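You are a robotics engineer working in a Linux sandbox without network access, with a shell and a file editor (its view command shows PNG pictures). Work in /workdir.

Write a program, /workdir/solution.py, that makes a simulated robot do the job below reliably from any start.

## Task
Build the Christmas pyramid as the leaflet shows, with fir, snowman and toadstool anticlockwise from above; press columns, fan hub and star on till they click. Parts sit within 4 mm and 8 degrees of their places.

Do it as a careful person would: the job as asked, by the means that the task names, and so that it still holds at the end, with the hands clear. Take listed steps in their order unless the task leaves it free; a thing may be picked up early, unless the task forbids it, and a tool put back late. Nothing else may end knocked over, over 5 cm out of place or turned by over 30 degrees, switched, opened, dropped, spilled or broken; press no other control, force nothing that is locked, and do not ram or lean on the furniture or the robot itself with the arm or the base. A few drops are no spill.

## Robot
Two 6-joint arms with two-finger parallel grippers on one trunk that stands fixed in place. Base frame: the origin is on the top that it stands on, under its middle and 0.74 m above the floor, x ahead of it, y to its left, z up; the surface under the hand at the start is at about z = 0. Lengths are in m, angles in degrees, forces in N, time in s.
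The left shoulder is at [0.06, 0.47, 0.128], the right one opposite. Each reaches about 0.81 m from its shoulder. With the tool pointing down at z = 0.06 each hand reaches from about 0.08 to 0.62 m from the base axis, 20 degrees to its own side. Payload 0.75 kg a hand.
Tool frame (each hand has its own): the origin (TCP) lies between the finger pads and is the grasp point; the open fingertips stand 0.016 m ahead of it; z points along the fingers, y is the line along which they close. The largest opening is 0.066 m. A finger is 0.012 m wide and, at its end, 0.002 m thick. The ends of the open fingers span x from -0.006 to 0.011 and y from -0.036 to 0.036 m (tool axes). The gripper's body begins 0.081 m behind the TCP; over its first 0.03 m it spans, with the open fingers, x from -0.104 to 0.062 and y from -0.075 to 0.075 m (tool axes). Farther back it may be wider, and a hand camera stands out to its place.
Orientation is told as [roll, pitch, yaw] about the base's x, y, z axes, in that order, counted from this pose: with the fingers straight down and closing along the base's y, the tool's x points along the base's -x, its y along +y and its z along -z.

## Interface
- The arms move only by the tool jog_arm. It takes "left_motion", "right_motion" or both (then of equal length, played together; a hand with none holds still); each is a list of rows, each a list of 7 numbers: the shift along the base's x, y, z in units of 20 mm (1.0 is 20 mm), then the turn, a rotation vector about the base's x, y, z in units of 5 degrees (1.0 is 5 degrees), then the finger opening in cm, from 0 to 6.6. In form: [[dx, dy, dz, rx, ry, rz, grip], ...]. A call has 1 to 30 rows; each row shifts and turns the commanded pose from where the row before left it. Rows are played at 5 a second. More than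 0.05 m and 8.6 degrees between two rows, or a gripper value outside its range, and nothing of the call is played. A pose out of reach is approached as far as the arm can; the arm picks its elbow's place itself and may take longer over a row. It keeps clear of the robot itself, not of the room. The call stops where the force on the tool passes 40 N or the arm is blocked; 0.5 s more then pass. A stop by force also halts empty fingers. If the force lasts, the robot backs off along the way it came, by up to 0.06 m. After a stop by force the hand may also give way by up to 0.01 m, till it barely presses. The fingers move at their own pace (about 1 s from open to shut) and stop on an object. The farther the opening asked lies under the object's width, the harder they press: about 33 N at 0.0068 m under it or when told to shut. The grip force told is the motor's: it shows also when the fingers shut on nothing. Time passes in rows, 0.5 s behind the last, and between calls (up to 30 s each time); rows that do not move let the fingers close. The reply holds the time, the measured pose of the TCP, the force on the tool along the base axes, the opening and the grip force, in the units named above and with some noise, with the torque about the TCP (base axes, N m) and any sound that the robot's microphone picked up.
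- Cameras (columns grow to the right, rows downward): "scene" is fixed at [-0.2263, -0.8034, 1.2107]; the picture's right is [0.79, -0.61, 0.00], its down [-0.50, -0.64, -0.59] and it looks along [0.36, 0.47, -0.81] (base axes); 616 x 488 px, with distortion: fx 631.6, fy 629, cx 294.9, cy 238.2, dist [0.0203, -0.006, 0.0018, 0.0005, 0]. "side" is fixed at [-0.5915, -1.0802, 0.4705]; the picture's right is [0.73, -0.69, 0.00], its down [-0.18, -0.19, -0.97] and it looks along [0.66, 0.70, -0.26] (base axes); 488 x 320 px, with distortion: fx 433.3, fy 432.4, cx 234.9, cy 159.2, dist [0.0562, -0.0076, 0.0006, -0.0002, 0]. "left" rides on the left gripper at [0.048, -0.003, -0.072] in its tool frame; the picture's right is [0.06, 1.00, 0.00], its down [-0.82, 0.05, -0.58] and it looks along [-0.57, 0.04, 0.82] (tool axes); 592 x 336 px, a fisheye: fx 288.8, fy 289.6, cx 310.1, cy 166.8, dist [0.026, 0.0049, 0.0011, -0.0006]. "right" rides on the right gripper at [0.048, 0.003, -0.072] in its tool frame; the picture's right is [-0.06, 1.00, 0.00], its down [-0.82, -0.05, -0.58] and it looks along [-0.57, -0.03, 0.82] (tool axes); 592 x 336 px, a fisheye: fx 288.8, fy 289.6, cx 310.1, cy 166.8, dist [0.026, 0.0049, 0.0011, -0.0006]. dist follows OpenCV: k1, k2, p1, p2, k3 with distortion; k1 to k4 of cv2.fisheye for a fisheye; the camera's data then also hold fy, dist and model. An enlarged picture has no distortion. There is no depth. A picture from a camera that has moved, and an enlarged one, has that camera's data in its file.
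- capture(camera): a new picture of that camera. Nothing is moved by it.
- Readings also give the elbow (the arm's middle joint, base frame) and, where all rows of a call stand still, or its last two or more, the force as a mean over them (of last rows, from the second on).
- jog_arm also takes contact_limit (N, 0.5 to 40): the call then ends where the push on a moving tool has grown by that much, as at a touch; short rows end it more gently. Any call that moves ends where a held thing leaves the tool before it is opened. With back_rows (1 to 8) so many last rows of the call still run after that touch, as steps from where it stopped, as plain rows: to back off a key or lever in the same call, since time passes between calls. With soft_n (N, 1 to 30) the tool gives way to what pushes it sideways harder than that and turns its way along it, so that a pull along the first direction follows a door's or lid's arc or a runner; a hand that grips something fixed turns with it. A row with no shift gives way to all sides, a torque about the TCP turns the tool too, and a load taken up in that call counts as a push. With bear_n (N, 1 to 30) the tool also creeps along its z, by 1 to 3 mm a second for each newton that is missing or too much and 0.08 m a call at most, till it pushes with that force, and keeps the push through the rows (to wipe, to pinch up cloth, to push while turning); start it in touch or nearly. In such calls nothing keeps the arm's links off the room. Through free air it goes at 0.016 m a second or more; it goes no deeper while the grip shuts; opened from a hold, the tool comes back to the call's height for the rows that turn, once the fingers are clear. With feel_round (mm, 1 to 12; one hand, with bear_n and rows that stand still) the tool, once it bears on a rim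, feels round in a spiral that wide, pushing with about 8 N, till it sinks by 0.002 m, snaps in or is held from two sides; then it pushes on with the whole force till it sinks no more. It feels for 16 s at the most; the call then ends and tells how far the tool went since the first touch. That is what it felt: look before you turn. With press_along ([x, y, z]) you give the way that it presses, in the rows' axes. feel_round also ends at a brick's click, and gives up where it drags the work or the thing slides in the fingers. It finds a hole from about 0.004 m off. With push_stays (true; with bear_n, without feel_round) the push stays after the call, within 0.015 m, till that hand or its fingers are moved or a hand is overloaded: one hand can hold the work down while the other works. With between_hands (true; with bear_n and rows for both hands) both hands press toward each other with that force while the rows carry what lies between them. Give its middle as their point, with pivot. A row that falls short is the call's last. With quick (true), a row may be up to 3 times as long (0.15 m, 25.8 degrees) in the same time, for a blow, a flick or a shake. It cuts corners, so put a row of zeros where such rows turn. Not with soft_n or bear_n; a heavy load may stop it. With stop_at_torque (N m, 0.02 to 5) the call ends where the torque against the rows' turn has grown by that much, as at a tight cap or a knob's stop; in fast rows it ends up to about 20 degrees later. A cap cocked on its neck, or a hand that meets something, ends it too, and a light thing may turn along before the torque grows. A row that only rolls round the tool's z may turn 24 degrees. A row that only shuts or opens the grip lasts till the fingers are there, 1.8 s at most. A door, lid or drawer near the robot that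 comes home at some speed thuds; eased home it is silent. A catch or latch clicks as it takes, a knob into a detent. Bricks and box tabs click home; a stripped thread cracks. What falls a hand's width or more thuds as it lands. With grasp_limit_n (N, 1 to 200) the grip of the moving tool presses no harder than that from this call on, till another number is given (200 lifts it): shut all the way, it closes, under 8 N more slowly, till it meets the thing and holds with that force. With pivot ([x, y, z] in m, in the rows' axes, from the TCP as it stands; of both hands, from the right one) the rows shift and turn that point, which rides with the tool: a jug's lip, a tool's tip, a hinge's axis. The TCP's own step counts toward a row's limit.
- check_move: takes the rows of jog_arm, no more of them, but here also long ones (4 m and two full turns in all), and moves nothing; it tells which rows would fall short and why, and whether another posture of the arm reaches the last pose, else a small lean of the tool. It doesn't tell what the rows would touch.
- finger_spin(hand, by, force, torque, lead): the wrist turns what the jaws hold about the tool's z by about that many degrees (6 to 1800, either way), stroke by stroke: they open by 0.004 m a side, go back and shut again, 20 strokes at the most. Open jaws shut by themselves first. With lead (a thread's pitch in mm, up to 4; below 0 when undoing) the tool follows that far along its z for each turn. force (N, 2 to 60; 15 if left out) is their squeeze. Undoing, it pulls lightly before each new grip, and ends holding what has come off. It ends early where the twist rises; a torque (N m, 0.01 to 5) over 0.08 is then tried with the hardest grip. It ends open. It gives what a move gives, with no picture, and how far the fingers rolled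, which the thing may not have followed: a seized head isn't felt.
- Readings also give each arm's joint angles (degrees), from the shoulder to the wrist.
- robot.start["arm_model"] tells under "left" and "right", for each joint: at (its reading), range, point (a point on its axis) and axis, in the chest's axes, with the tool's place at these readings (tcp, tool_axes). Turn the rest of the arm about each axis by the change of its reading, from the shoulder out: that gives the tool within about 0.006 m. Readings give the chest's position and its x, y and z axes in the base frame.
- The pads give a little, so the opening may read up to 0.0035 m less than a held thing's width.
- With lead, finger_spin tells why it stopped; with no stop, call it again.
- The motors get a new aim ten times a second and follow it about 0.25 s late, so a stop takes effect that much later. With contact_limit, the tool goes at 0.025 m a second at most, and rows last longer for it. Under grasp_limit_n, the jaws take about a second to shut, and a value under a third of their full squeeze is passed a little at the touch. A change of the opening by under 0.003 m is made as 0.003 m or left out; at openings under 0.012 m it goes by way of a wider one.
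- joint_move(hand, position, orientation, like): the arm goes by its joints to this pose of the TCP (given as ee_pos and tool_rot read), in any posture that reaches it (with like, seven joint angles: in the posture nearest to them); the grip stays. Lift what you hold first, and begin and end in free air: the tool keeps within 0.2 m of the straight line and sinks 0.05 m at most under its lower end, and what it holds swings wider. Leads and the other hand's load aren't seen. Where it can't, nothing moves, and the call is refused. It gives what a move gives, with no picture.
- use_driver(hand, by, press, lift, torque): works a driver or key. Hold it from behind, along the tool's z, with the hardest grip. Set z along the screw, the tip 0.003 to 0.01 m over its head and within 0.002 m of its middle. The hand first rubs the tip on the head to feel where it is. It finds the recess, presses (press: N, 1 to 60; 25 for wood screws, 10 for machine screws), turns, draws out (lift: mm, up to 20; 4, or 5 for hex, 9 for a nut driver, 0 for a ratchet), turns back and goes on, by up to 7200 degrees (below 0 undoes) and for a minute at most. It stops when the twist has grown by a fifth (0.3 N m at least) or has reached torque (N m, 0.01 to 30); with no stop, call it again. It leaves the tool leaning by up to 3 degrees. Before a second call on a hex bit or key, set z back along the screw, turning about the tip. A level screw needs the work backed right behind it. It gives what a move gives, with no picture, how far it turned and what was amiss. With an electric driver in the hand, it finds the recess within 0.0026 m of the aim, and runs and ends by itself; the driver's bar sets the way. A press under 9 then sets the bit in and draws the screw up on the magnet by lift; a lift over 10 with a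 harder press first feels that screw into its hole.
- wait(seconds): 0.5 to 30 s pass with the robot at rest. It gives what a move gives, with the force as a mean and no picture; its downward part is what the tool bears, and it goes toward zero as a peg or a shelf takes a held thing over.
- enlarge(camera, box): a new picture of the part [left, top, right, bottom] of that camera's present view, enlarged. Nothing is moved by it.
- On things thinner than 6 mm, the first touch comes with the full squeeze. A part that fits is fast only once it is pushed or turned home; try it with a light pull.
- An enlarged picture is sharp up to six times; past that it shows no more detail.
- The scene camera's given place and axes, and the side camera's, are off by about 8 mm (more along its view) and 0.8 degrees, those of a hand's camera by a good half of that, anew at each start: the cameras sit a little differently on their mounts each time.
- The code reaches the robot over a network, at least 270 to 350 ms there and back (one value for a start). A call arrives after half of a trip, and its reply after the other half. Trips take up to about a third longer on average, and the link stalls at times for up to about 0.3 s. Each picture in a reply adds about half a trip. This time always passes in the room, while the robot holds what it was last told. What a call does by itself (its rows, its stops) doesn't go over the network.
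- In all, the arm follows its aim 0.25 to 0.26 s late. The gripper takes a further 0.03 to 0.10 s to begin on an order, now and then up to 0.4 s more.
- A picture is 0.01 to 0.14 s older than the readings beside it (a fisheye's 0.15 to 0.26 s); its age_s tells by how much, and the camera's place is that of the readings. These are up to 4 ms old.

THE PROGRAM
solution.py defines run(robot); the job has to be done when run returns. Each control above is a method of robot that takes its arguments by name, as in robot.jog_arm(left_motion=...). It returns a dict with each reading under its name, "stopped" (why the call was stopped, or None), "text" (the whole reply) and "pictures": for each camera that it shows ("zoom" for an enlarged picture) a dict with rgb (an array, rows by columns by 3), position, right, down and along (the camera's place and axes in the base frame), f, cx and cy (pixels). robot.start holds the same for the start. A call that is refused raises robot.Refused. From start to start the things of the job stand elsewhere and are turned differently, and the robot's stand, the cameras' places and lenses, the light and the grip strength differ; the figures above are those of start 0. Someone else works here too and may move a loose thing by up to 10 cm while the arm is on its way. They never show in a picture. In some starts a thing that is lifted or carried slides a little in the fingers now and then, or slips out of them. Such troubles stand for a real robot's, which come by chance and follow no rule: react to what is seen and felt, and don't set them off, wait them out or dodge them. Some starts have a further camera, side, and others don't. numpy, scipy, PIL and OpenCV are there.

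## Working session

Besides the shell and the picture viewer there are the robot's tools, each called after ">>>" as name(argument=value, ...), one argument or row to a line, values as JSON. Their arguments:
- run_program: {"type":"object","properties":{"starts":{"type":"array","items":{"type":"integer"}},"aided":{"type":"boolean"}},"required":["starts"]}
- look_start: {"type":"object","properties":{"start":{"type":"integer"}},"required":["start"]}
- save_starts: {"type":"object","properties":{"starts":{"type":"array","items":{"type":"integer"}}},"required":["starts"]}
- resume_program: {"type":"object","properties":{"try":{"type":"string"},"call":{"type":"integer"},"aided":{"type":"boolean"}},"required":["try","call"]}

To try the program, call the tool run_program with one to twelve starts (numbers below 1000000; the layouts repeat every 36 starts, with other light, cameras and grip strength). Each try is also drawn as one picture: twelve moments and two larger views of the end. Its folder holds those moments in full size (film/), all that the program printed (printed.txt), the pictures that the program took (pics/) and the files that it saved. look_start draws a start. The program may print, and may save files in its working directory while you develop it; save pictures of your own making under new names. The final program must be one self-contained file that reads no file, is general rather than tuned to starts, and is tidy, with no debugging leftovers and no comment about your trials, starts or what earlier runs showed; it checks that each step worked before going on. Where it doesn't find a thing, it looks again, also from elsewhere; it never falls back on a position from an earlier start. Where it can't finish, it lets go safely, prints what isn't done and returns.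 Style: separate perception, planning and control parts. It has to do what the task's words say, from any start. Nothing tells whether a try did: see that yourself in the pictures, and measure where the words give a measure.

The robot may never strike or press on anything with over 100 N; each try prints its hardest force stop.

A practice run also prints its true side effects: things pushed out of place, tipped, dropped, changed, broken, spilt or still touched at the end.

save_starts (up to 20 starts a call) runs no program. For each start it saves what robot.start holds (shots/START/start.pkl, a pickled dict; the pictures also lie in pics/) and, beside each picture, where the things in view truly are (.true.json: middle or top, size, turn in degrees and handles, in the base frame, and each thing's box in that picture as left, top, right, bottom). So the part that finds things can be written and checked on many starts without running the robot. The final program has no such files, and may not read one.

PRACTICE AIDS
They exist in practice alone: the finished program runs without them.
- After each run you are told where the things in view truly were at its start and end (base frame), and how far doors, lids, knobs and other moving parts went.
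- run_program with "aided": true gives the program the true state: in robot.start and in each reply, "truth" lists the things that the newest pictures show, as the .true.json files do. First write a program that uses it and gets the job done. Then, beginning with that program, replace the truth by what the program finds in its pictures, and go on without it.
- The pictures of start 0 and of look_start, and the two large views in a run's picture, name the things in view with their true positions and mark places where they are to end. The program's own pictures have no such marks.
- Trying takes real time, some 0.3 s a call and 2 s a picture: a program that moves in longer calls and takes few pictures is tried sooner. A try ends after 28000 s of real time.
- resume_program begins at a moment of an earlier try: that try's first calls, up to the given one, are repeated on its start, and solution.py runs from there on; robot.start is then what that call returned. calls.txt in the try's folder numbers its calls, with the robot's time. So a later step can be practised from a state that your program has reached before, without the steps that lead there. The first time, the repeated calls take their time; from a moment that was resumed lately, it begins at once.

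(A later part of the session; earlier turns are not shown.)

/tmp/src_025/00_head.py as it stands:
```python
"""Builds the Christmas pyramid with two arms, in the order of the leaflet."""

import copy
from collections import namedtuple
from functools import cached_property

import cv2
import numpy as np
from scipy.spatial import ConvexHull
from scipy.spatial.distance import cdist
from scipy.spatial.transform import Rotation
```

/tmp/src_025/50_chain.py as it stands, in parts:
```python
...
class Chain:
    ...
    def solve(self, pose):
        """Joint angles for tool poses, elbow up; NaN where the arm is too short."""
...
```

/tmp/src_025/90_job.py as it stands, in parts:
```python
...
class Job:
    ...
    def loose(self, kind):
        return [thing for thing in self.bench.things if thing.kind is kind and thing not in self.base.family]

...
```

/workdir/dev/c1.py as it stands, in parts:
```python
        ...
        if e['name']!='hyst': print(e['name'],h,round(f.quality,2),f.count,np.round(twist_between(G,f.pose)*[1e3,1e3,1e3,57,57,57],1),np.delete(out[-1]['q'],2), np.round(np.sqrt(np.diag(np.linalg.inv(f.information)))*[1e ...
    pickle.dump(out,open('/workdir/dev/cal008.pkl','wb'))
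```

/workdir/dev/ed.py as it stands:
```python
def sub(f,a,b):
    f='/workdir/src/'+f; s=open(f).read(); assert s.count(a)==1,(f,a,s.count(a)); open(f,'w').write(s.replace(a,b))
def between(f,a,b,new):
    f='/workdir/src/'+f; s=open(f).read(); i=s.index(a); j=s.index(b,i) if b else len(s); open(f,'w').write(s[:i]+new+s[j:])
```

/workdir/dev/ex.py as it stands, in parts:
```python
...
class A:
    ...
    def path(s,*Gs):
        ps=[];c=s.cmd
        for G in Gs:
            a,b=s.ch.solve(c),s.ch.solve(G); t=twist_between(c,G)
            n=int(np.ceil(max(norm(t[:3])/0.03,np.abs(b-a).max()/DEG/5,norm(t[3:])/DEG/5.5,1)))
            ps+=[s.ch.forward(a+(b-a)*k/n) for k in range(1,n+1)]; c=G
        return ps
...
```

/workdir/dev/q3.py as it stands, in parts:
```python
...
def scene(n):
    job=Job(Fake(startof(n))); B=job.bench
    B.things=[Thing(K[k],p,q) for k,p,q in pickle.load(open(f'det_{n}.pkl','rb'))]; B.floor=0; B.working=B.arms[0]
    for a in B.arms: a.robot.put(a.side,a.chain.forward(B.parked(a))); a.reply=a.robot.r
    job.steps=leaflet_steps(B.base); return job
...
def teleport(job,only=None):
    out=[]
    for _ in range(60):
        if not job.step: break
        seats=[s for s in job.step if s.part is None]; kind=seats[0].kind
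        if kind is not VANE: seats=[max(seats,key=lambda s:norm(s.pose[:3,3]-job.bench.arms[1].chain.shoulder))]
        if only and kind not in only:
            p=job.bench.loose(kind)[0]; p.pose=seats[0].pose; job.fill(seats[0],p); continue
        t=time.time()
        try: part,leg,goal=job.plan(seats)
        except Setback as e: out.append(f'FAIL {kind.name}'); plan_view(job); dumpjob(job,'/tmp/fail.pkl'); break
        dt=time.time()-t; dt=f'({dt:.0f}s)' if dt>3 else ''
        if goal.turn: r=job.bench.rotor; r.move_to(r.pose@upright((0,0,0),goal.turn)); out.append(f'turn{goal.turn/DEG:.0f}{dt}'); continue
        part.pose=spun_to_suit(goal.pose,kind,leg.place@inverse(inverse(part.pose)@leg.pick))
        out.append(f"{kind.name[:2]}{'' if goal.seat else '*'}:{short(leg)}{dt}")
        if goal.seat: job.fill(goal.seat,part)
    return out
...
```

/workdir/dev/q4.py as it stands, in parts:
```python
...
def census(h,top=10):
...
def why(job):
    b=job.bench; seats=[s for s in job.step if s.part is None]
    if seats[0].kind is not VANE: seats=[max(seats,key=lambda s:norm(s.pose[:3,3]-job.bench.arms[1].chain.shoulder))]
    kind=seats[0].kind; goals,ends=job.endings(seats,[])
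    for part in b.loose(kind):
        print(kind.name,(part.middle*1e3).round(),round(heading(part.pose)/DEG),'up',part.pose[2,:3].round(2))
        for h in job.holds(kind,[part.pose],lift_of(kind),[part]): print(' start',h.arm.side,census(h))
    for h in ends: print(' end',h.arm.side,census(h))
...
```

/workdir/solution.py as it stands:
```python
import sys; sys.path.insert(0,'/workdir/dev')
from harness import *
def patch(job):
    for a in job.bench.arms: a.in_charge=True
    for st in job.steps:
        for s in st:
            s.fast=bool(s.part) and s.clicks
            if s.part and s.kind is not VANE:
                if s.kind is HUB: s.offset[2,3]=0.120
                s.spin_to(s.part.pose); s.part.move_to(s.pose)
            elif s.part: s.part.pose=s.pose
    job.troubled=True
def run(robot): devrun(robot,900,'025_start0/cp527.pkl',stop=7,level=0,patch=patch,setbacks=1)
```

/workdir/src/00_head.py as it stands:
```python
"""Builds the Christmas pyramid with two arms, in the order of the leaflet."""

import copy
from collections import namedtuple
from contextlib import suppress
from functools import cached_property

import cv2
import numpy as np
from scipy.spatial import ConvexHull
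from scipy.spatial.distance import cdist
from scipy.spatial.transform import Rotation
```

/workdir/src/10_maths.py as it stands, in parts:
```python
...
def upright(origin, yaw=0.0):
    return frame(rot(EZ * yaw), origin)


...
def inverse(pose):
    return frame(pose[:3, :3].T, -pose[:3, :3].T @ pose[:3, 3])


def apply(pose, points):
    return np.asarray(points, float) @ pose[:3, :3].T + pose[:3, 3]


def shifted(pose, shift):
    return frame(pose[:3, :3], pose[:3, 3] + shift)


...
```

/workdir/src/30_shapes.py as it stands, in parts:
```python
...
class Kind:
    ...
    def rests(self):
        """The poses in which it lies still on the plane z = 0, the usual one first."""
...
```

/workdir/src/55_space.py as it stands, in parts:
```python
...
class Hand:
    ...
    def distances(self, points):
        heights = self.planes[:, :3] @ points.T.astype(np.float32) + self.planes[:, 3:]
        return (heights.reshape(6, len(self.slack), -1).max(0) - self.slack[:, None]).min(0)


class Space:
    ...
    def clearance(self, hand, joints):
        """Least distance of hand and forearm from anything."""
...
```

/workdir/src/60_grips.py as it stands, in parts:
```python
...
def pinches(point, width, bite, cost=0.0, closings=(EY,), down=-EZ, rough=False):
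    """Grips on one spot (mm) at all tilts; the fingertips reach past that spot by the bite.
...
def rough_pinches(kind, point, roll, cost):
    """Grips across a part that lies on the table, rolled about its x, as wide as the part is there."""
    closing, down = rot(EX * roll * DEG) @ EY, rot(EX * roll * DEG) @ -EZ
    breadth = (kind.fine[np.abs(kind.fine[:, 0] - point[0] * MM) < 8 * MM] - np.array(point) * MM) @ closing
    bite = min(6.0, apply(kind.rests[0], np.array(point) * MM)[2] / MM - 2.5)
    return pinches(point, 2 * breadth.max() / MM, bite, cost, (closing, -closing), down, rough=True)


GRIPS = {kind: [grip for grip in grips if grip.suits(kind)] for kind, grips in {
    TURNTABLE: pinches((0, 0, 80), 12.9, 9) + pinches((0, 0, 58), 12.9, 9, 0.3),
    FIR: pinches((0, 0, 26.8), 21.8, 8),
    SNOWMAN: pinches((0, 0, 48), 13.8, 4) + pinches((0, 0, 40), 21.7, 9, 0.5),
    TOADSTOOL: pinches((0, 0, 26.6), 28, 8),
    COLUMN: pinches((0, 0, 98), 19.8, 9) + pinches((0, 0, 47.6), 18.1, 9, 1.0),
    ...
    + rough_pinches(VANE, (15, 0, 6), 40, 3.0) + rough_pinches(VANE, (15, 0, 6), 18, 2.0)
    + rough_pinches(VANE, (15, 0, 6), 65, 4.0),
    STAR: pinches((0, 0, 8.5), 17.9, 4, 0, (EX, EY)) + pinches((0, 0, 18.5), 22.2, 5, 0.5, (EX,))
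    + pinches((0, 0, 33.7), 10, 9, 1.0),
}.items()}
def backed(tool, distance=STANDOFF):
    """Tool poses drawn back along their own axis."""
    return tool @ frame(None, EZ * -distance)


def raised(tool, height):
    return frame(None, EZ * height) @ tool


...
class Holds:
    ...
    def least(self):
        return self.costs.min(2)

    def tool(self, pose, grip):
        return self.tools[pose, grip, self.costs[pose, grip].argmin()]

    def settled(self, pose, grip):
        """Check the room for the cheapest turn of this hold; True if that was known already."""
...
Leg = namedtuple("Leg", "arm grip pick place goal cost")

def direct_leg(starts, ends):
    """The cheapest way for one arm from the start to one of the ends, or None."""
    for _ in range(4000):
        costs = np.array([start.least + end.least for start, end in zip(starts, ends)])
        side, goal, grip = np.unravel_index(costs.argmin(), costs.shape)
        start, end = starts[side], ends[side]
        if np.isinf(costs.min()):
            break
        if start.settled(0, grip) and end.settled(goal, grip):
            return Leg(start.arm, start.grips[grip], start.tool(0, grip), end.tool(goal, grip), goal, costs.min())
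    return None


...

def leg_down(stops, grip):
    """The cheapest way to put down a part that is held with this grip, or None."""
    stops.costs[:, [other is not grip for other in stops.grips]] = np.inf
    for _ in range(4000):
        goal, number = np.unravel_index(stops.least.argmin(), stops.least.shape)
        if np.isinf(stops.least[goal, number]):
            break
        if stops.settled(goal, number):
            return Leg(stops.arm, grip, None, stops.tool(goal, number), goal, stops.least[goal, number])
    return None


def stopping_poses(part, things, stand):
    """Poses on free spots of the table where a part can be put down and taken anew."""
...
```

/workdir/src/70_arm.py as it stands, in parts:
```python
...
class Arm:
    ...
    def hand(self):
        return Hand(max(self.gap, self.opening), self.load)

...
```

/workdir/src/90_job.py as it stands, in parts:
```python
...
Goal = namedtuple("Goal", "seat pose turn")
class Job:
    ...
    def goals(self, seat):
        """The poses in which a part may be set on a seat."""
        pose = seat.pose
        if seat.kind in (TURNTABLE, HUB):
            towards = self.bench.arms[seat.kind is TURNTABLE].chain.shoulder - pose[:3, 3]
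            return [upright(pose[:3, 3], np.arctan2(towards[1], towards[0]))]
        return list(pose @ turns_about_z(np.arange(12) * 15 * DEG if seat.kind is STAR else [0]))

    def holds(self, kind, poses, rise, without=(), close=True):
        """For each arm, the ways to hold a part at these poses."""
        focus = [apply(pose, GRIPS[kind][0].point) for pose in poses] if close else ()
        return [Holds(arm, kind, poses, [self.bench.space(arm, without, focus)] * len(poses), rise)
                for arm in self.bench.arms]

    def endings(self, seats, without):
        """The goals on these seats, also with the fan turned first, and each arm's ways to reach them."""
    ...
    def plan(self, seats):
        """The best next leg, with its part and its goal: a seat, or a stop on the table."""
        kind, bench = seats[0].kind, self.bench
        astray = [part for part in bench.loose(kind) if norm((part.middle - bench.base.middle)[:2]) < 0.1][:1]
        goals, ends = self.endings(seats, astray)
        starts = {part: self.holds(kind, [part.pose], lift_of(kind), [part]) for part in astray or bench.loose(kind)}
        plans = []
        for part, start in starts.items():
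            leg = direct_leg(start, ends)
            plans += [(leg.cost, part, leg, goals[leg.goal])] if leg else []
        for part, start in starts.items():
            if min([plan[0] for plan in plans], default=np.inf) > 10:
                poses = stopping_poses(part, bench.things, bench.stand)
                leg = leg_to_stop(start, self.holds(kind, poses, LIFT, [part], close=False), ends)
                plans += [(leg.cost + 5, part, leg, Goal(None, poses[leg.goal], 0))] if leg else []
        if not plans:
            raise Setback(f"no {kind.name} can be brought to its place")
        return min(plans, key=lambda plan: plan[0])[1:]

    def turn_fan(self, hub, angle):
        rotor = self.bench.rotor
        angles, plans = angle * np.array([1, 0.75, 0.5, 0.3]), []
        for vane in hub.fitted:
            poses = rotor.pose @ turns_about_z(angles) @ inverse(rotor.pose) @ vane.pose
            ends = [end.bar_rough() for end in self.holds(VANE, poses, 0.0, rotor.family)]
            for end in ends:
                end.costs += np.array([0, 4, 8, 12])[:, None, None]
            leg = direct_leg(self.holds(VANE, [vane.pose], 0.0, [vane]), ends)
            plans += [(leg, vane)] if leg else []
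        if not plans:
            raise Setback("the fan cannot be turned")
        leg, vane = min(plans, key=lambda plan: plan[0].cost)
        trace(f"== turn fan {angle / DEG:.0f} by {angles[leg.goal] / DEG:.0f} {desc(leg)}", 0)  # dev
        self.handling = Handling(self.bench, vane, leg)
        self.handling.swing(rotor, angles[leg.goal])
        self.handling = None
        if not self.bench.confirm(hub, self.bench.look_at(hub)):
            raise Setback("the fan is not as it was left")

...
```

View /tmp/a.png

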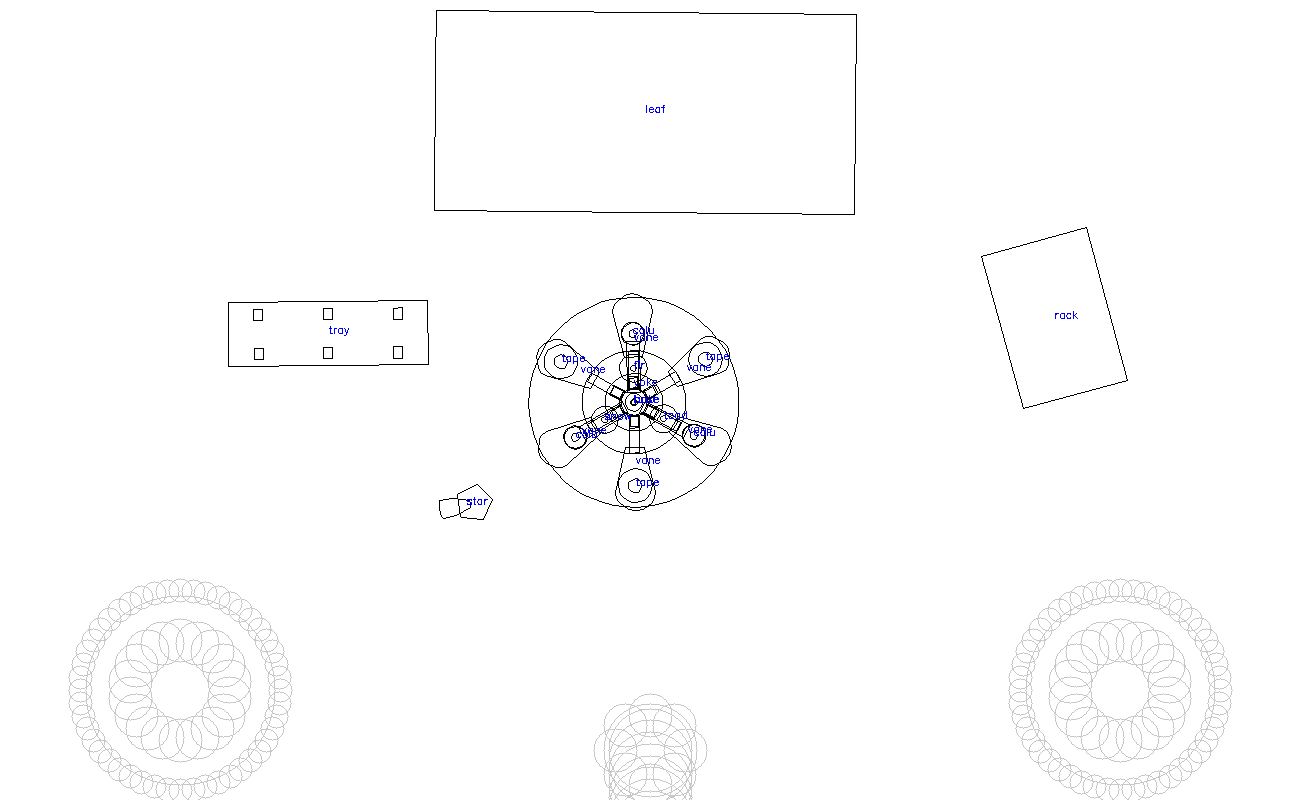

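```bash
cd /workdir/dev; cat > /tmp/e4.py <<'E'
import sys; sys.path.insert(0,'/workdir/dev')
from ed import *
between('60_grips.py','def direct_leg(','def leg_down','''def first_leg(*layers):
    """The first leg of the cheapest way from a start, by way of any stops, to one of the ends; or None.

    Each layer lists both arms' holds at its poses. A leg keeps its arm and its grip."""
    for _ in range(5000):
        tables = [np.array([holds.least for holds in layer]) for layer in layers]
        onward = [np.zeros(tables[-1].shape[1])]
        for here, there in zip(tables[-2::-1], tables[::-1]):
            onward.insert(0, (here + (there + onward[0][:, None]).min(1, keepdims=True)).min((0, 2)))
        if np.isinf(onward[0][0]):
            break
        way, pose = [], 0
        for number in range(len(layers) - 1):
            costs = tables[number][:, pose, None] + tables[number + 1] + onward[number + 1][:, None]
            side, goal, grip = np.unravel_index(costs.argmin(), costs.shape)
            way += [(layers[number][side], pose, grip), (layers[number + 1][side], goal, grip)]
            pose = goal
        if all(holds.settled(pose, grip) for holds, pose, grip in [way[0]] + way[:0:-1]):
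            (start, _, grip), (end, goal, _) = way[:2]
            return Leg(start.arm, start.grips[grip], start.tool(0, grip), end.tool(goal, grip), goal, onward[0][0])
    return None


''')
sub('60_grips.py','''    STAR: pinches((0, 0, 8.5), 17.9, 4, 0, (EX, EY)) + pinches((0, 0, 18.5), 22.2, 5, 0.5, (EX,))
    + pinches((0, 0, 33.7), 10, 9, 1.0),''','''    STAR: pinches((0, 0, 8.5), 17.9, 4, 0, (EX, EY)) + pinches((0, 0, 22), 22.2, 1.5, 0.5, (EX,))
    + pinches((0, 0, 33.7), 10, 9, 1.0),''')
between('90_job.py','''        plans = []
        for part, start in starts.items():
            leg = direct_leg''','''        if not plans:''','''        plans, stops = [], {}
        for pauses, part in product(range(3), starts):
            if min([plan[0] for plan in plans], default=np.inf) > 10 * pauses or not pauses:
                if pauses == 1:
                    poses = stopping_poses(part, bench.things, bench.stand)
                    stops[part] = poses, self.holds(kind, poses, LIFT, [part], close=False)
                leg = first_leg(starts[part], *[stops[part][1] for _ in range(pauses)], ends)
                if leg:
                    goal = Goal(None, stops[part][0][leg.goal], 0) if pauses else goals[leg.goal]
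                    plans.append((leg.cost + 5 * pauses, part, leg, goal))
''')
sub('90_job.py','leg = direct_leg(self.holds(VANE','leg = first_leg(self.holds(VANE')
sub('00_head.py','from functools import cached_property\n','from functools import cached_property\nfrom itertools import product\n')
E
python3 /tmp/e4.py; sed -i 's/seats=\[s for s in job.step if s.part is None\]; kind=seats\[0\].kind/seats=[s for s in job.step if s.part is None]; kind=seats[0].kind/; s/^        if only and kind not in only:/        kind=seats[0].kind\n        if only and kind not in only:/' q3.py; cat > q5.py <<'E'
from q4 import *
print([(round(g.width*1e3),round(np.arccos(-g.pose[2,2])/DEG*np.sign(g.pose[2,0]))) for g in GRIPS[STAR] if g.width>0.011])
for n in (3,2,0):
  for yaw in range(0,360,60):
    job=scene(n); st=job.bench.loose(STAR)[0]; c=st.middle*[1,1,0]; st.pose=upright(c,yaw*DEG)@shifted(STAR.rests[0],-apply(STAR.rests[0],STAR.middle)*[1,1,0])
    print(n,yaw,teleport(job,[STAR]))
E
timeout 300 python3 q5.py;  timeout 500 python3 q4.py 0:vane 2:vane 1:fir,snowman,toadstool; cd /tmp; python3 - <<'E'
import cv2,numpy as np
ims=[cv2.imread(f'/tmp/p{n}.png')[100:700,100:800] for n in (0,2)]
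cv2.imwrite('/tmp/a.png',np.hstack(ims))
E
```

```text
[(18, -90), (18, -80), (18, -70), (18, 60), (18, 70), (18, 80), (18, 90), (18, -90), (18, -80), (18, -70), (18, -60), (18, -50), (18, -40), (18, -30), (18, -20), (18, -10), (18, 0), (18, 10), (18, 20), (18, 30), (18, 40), (18, 50), (18, 60), (18, 70), (18, 80), (18, 90), (22, -90), (22, -80), (22, -70), (22, -60), (22, -50), (22, 50), (22, 60), (22, 70), (22, 80), (22, 90)]
3 0 ['FAIL star']
3 60 ['FAIL star']
3 120 ['FAIL star']
3 180 ['FAIL star']
3 240 ['FAIL star']
3 300 ['FAIL star']
2 0 ['FAIL star']
2 60 ['FAIL star']
2 120 ['FAIL star']
2 180 ['FAIL star']
2 240 ['FAIL star']
2 300 ['FAIL star']
0 0 ['FAIL star']
0 60 ['FAIL star']
0 120 ['FAIL star']
0 180 ['FAIL star']
0 240 ['FAIL star']
0 300 ['FAIL star']
0:vane ['va*:l20vc3', 'va:l30vc3', 'FAIL vane']
vane [432. 236.   8.] 69 up [-0.2 -0.6  0.8]
 start left (70, 0, [])
 start right (0, 0, [])
 end left (81, 15, [(4.1, 6, 'w10t-20'), (4.1, 6, 'w10t-30'), (4.7, 6, 'w10t20'), (4.9, 6, 'w10t30'), (7.2, 6, 'w10t10'), (8.3, 6, 'w10t-10')])
 end right (121, 96, [(0.4, 0, 'w10t-10'), (0.4, 0, 'w10t-20'), (0.8, 0, 'w10t10'), (0.9, 0, 'w10t0'), (1.1, 0, 'w10t20'), (3.4, 1, 'w10t-30'), (3.8, 1, 'w10t-40'), (4.2, 1, 'w10t30')])
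2:vane ['va*:l34^Rc5', 'va:l30vc2', 'FAIL vane']
vane [433. 193.   8.] -15 up [-0.2 -0.6  0.8]
 start left (66, 0, [])
 start right (0, 0, [])
 end left (77, 40, [(3.9, 3, 'w10t-30'), (4.0, 5, 'w10t-20'), (4.3, 3, 'w10t-40'), (4.6, 3, 'w10t20'), (4.7, 3, 'w10t30'), (4.8, 5, 'w10t10'), (4.9, 5, 'w10t-10')])
 end right (88, 12, [(4.4, 0, 'w10t-30'), (4.9, 0, 'w10t30')])
1:fir,snowman,toadstool ['FAIL fir']
fir [ 195. -467.   27.] -20 up [-0. -0.  1.]
 start left (0, 0, [])
 start right (11, 0, [])
 end left (15, 12, [(0.1, 0, 'w22t-20'), (0.3, 0, 'w22t-30'), (0.9, 0, 'w22t-40'), (1.1, 0, 'w22t30'), (1.3, 0, 'w22t-50'), (1.5, 0, 'w22t40'), (1.6, 0, 'w22t-60'), (1.7, 0, 'w22t20'), (1.7, 0, 'w22t50'), (1.7, 0, 'w22t60')])
 end right (13, 1, [(2.5, 0, 'w22t-60')])
```

View /tmp/a.png

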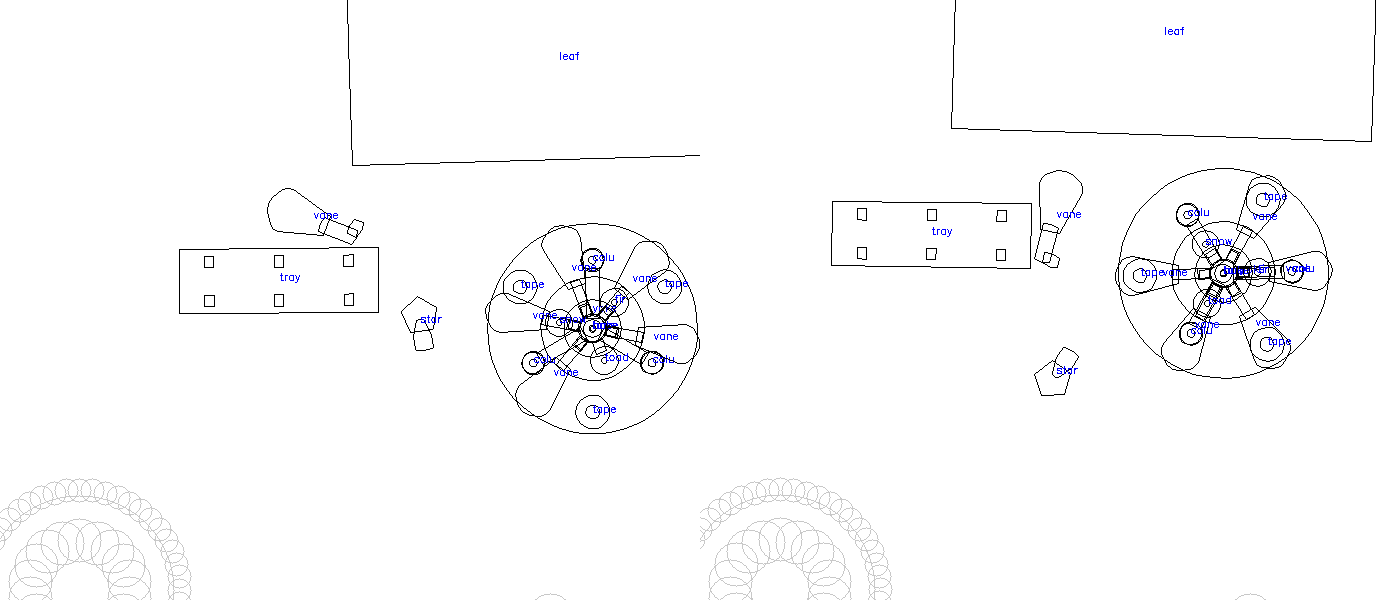

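```bash
cd /workdir/dev; cat > q5.py <<'E'
from q4 import *
def blockers(h,pose=0,top=8):
    c=h.costs[pose].copy(); out=[]
    for i in np.argsort(c,None)[:top]:
        g,t=np.unravel_index(i,c.shape)
        if np.isinf(c[g,t]): break
        G=h.grips[g]; tool=h.tools[pose,g,t]; sp=h.spaces[pose]; r=[]
        for o in (tool,backed(tool),raised(tool,h.rise)):
            q=h.arm.chain.solve(o); B=sp.balls; d=G.hand.distances(apply(inverse(o),B[:,:3]))-B[:,3]; k=d.argmin()
            r.append(f"{sp.clearance(G.hand,q)*1e3:.0f}@{(B[k]*1e3).round().astype(int).tolist()}")
        print('  ',f"c{c[g,t]:.1f} w{G.width*1e3:.0f} t{np.arccos(-G.pose[2,2])/DEG*np.sign(G.pose[2,0]):.0f} z{tool[:3,2].round(2)} x{tool[:3,0].round(1)} q{(h.arm.chain.solve(tool)/DEG).round()}",*r)
if __name__=='__main__':
    np.set_printoptions(precision=2)
    job=scene(1); teleport(job,[FIR]); p=job.bench.loose(FIR)[0]; blockers(job.holds(FIR,[p.pose],.03,[p])[1]); print(job.bench.arms[1].chain.limits/DEG, job.bench.arms[1].chain.hand)
    job=scene(3); teleport(job,[STAR]); why(job); p=job.bench.loose(STAR)[0]
    seats=job.step; goals,ends=job.endings(seats,[]); print(census(ends[0],40)[2])
    poses=stopping_poses(p,job.bench.things,job.bench.stand); st=job.holds(STAR,poses,LIFT,[p],close=False)
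    up=np.array([q[2,2]>.9 for q in poses]); print(len(poses),STAR.rests[0].round(3))
    for g,G in enumerate(st[0].grips):
        print(f"w{G.width*1e3:.0f}{'xy'[int(abs(G.pose[1,1]))]}t{np.arccos(-G.pose[2,2])/DEG*np.sign(G.pose[2,0]):.0f}:{st[0].least[~up,g].min():.1f}/{st[0].least[up,g].min():.1f}",end=' ')
E
timeout 300 python3 q5.py
```

```text
   c0.1 w22 t-10 z[ 0.17 -0.02 -0.98] x[-1.   0.1 -0.2] q[  3. -40. 163.  -2.  47.  10.] -46@[60, -470, 116, 95] -46@[60, -470, 116, 95] -41@[60, -470, 116, 95]
   c0.1 w22 t-20 z[-0.32  0.12 -0.94] x[ 0.9 -0.3 -0.3] q[  -6.  -14.  148.    5.   65. -169.] -42@[60, -470, 116, 95] -7@[60, -470, 116, 95] -23@[60, -470, 116, 95]
   c0.1 w22 t-10 z[ 0.17  0.03 -0.99] x[-1.  -0.2 -0.2] q[ -1. -40. 163.   3.  47. -13.] -46@[60, -470, 116, 95] -46@[60, -470, 116, 95] -41@[60, -470, 116, 95]
   c0.1 w22 t-20 z[-0.31 -0.14 -0.94] x[ 0.9  0.4 -0.3] q[  9. -14. 149.  -6.  65. 168.] -42@[60, -470, 116, 95] -7@[60, -470, 116, 95] -25@[60, -470, 116, 95]
   c0.1 w22 t-10 z[-0.16  0.06 -0.98] x[ 0.9 -0.3 -0.2] q[  -3.  -23.  154.    3.   59. -165.] -67@[60, -470, 116, 95] -25@[60, -470, 116, 95] -37@[60, -470, 116, 95]
   c0.1 w22 t-10 z[-0.16 -0.07 -0.98] x[ 0.9  0.4 -0.2] q[  6. -23. 154.  -4.  59. 163.] -67@[60, -470, 116, 95] -26@[60, -470, 116, 95] -37@[60, -470, 116, 95]
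   c0.1 w22 t-20 z[ 0.34 -0.03 -0.94] x[-0.9  0.1 -0.3] q[  8. -52. 169.  -7.  44.  17.] -67@[60, -470, 116, 95] -67@[60, -470, 116, 95] -57@[60, -470, 116, 95]
   c0.1 w22 t-10 z[-0.14  0.1  -0.98] x[ 0.8 -0.6 -0.2] q[  -6.  -24.  154.    6.   58. -154.] -47@[60, -470, 116, 95] -17@[60, -470, 116, 95] -40@[60, -470, 116, 95]
[[-175.  175.]
 [-104.   70.]
 [   2.  178.]
 [-175.  175.]
 [-105.  126.]
 [-175.  175.]] 0.19974230898835632
star [245. 183.   7.] 10 up [ 0.12  0.98 -0.17]
 start left (6, 2, [(2.1, 0, 'w18t-90'), (2.6, 0, 'w22t-90')])
 start right (5, 0, [])
 end left (320, 105, [(0.6, 7, 'w10t-30'), (0.6, 8, 'w10t-20'), (0.7, 8, 'w10t-40'), (1.0, 8, 'w10t-50'), (1.2, 7, 'w10t20'), (1.4, 1, 'w22t-50'), (1.4, 7, 'w10t30'), (1.4, 7, 'w10t40'), (1.4, 9, 'w10t50'), (1.6, 3, 'w22t50')])
 end right (275, 84, [(0.6, 3, 'w10t-30'), (0.7, 4, 'w10t-40'), (0.9, 4, 'w10t-50'), (1.3, 9, 'w22t-50'), (1.4, 3, 'w10t30'), (1.4, 3, 'w10t40'), (1.4, 3, 'w10t50'), (1.5, 9, 'w22t50'), (2.0, 3, 'w10t20'), (2.0, 4, 'w10t-20')])
[(0.6, 7, 'w10t-30'), (0.6, 8, 'w10t-20'), (0.7, 8, 'w10t-40'), (1.0, 8, 'w10t-50'), (1.2, 7, 'w10t20'), (1.4, 1, 'w22t-50'), (1.4, 7, 'w10t30'), (1.4, 7, 'w10t40'), (1.4, 9, 'w10t50'), (1.6, 3, 'w22t50'), (2.2, 4, 'w10t60'), (2.2, 6, 'w10t-60'), (2.3, 10, 'w22t60'), (2.6, 0, 'w22t-60'), (3.3, 6, 'w10t-70'), (3.7, 9, 'w10t10'), (4.9, 6, 'w10t70'), (5.0, 8, 'w10t-10')]
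216 [[ 0.98 -0.14 -0.12  0.  ]
 [-0.14 -0.15 -0.98  0.  ]
 [ 0.12  0.98 -0.17  0.01]
 [ 0.    0.    0.    1.  ]]
w18xt-90:1.0/inf w18xt-80:0.8/inf w18xt-70:0.6/inf w18xt60:0.6/inf w18xt70:0.6/inf w18xt80:0.8/inf w18xt90:1.0/inf w18yt-90:inf/inf w18yt-80:inf/inf w18yt-70:inf/inf w18yt-60:inf/inf w18yt-50:inf/0.3 w18yt-40:inf/0.2 w18yt-30:inf/0.1 w18yt-20:inf/0.1 w18yt-10:inf/0.1 w18yt0:inf/0.2 w18yt10:inf/0.4 w18yt20:inf/0.7 w18yt30:inf/0.9 w18yt40:inf/0.8 w18yt50:inf/inf w18yt60:inf/inf w18yt70:inf/inf w18yt80:inf/inf w18yt90:inf/inf w22xt-90:1.2/inf w22xt-80:1.0/inf w22xt-70:0.8/inf w22xt-60:inf/0.9 w22xt-50:inf/0.6 w22xt50:inf/inf w22xt60:inf/inf w22xt70:0.9/inf w22xt80:1.0/inf w22xt90:1.2/inf w10yt-90:inf/inf w10yt-80:inf/inf w10yt-70:inf/inf w10yt-60:inf/1.1 w10yt-50:inf/0.9 w10yt-40:inf/0.7 w10yt-30:inf/0.6 w10yt-20:inf/0.6 w10yt-10:inf/0.6 w10yt0:inf/0.7 w10yt10:inf/0.9 w10yt20:inf/1.2 w10yt30:inf/1.4 w10yt40:inf/1.3 w10yt50:inf/1.2 w10yt60:inf/inf w10yt70:inf/inf w10yt80:inf/inf w10yt90:inf/inf 
```

```bash
cd /workdir/dev; cat > /tmp/e5.py <<'E'
import sys; sys.path.insert(0,'/workdir/dev')
from ed import *
sub('60_grips.py','pinches((0, 0, 22), 22.2, 1.5, 0.5, (EX,))','pinches((0, 0, 21.5), 22.2, -0.7, 0.5, (EX,))')
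sub('60_grips.py','''    + rough_pinches(VANE, (15, 0, 6), 65, 4.0),''','''    + pinches((13.25, -2.5, 9.5), 36.5, 1.5, 3.0, (EX, -EX), rot(EX * 30 * DEG) @ -EZ, rough=True),''')
E
python3 /tmp/e5.py; cat > q6.py <<'E'
from q5 import *
np.set_printoptions(precision=2)
job=scene(1); teleport(job,[FIR]); p=job.bench.loose(FIR)[0]; h=job.holds(FIR,[p.pose],.03,[p])[1]
for g,G in enumerate(h.grips):
    best=None
    for t in range(24):
        tool=h.tools[0,g,t]; q=h.arm.chain.solve(tool); sp=h.spaces[0]
        if np.isnan(q).any(): continue
        r=[sp.clearance(G.hand,h.arm.chain.solve(o)) for o in (tool,backed(tool),raised(tool,.03))]
        B=sp.balls; d=G.hand.distances(apply(inverse(tool),B[:,:3]))-B[:,3]; k=d.argmin()
        if best is None or min(r)>best[0]: best=(min(r),f"t{np.arccos(-G.pose[2,2])/DEG*np.sign(G.pose[2,0]):.0f} c{h.costs[0,g,t]:.1f} {np.round(np.array(r)*1e3)} q{(q/DEG).round()} {(B[k]*1e3).round()} {d[k]*1e3:.0f}")
    print(best[1])
print([(round(g.width*1e3),round(np.arccos(-g.pose[2,2])/DEG*np.sign(g.pose[2,0]))) for g in GRIPS[VANE] if .036<g.width<.037])
for n in (3,2,0):
  for yaw in range(0,360,90):
    job=scene(n); st=job.bench.loose(STAR)[0]; c=st.middle*[1,1,0]; st.pose=upright(c,yaw*DEG)@shifted(STAR.rests[0],-apply(STAR.rests[0],STAR.middle)*[1,1,0])
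    print(n,yaw,teleport(job,[STAR]))
for n in (0,2): job=scene(n); print(teleport(job,[VANE]))
E
timeout 300 python3 q6.py; grep -n "check_move" -l *.py ../runs/*/solution.py
```

```text
t-90 cinf [-40. -40. -35.] q[ -61.   37.  142.   35.   91. -179.] [  60. -470.  116.   95.] -35
t-80 cinf [-26. -16. -11.] q[ -50.   29.  139.   30.   90. -174.] [  60. -470.  116.   95.] -16
t-70 cinf [-11.  10.  -4.] q[ -30.   24.  132.   19.   92. -172.] [ 160. -470.    0.   12.] 8
t-60 cinf [ 6. 28. 14.] q[ -11.   19.  130.    8.   90. -175.] [ 159. -483.    0.   12.] 18
t-50 cinf [ 7. 37.  7.] q[  -2.   12.  133.    2.   85. -178.] [  60. -470.  116.   95.] 7
t-40 cinf [ 0. 21.  1.] q[  -2.    4.  138.    2.   78. -178.] [  60. -470.  116.   95.] 17
t-30 cinf [-11.  12.  -9.] q[  -2.   -5.  143.    2.   72. -177.] [  60. -470.  116.   95.] -11
t-20 c0.1 [-31. -32. -32.] q[ 18. -17. 151. -13.  63. 152.] [  60. -470.  116.   95.] -31
t-10 c0.1 [-38. -32. -36.] q[ 11. -25. 155.  -8.  58. 141.] [  60. -470.  116.   95.] -38
t0 c0.2 [-28. -28. -28.] q[  1. -30. 158.  -0.  53.   6.] [  60. -470.  116.   95.] -28
t10 c0.4 [-15. -15. -20.] q[ -0. -21. 152.   1.  58.   5.] [  60. -470.  116.   95.] -15
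t20 c0.7 [ -6.  -2. -16.] q[ -1. -12. 147.   2.  65.   3.] [  60. -470.  116.   95.] -6
t30 c0.9 [-2. 41. -8.] q[ -2.  -3. 142.   2.  71.   3.] [  60. -470.  116.   95.] -2
t40 c0.8 [-2. 30.  1.] q[ -2.   5. 137.   2.  78.   2.] [  60. -470.  116.   95.] -2
t50 cinf [ 0. 39.  5.] q[-19.  12. 135.  13.  82.   9.] [  60. -470.  116.   95.] 1
t60 cinf [-25.   5. -17.] q[-38.  16. 139.  24.  82.  11.] [  60. -470.  116.   95.] -17
t70 cinf [-49. -28. -43.] q[-59.  21. 147.  35.  80.   7.] [  60. -470.  116.   95.] -40
t80 cinf [-70. -60. -69.] q[-85.  30. 157.  42.  75.  -5.] [  60. -470.  116.   95.] -44
t90 cinf [-89. -89. -59.] q[-101.   45.  159.   42.   71.  -16.] [  60. -470.  116.   95.] -50
[(36, -10), (36, 0), (36, 10), (36, 20), (36, 30), (36, 40), (36, 50), (36, 60), (36, 70), (36, -70), (36, -60), (36, -50), (36, -40), (36, -30), (36, -20), (36, -10), (36, 0), (36, 10)]
3 0 ['st*:l90vc7', 'st:l60^c4']
3 90 ['FAIL star']
3 180 ['st:l60vc5']
3 270 ['st*:l90^c7', 'st:l60^c4']
2 0 ['st*:l90vc8', 'st:l60vc4']
2 90 ['FAIL star']
2 180 ['st:l60vc5']
2 270 ['st*:l90^c7', 'st:l60vc4']
0 0 ['FAIL star']
0 90 ['FAIL star']
0 180 ['st*:l90^c7', 'st:l60^c4']
0 270 ['st:l60vc5']
['va:l20vc0', 'va:l40vc1', 'va:l40vc3', 'turn-40', 'va:l20vc1', 'va*:l20vc3', 'va:l30vc3', 'va*:l40^Rc10', 'turn-60', 'va:l20vc1']
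['va:l20vc1', 'va:l20vc1', 'va:l30vc3', 'va*:l27vRc4', 'va:r30vc2', 'va*:l34^Rc5', 'va:l30vc2', 'va*:l40vRc8', 'turn60', 'va:l20vc1']
../runs/003_start0/solution.py
../runs/007_start2/solution.py
../runs/017_start0/solution.py
../runs/021_start0/solution.py
```

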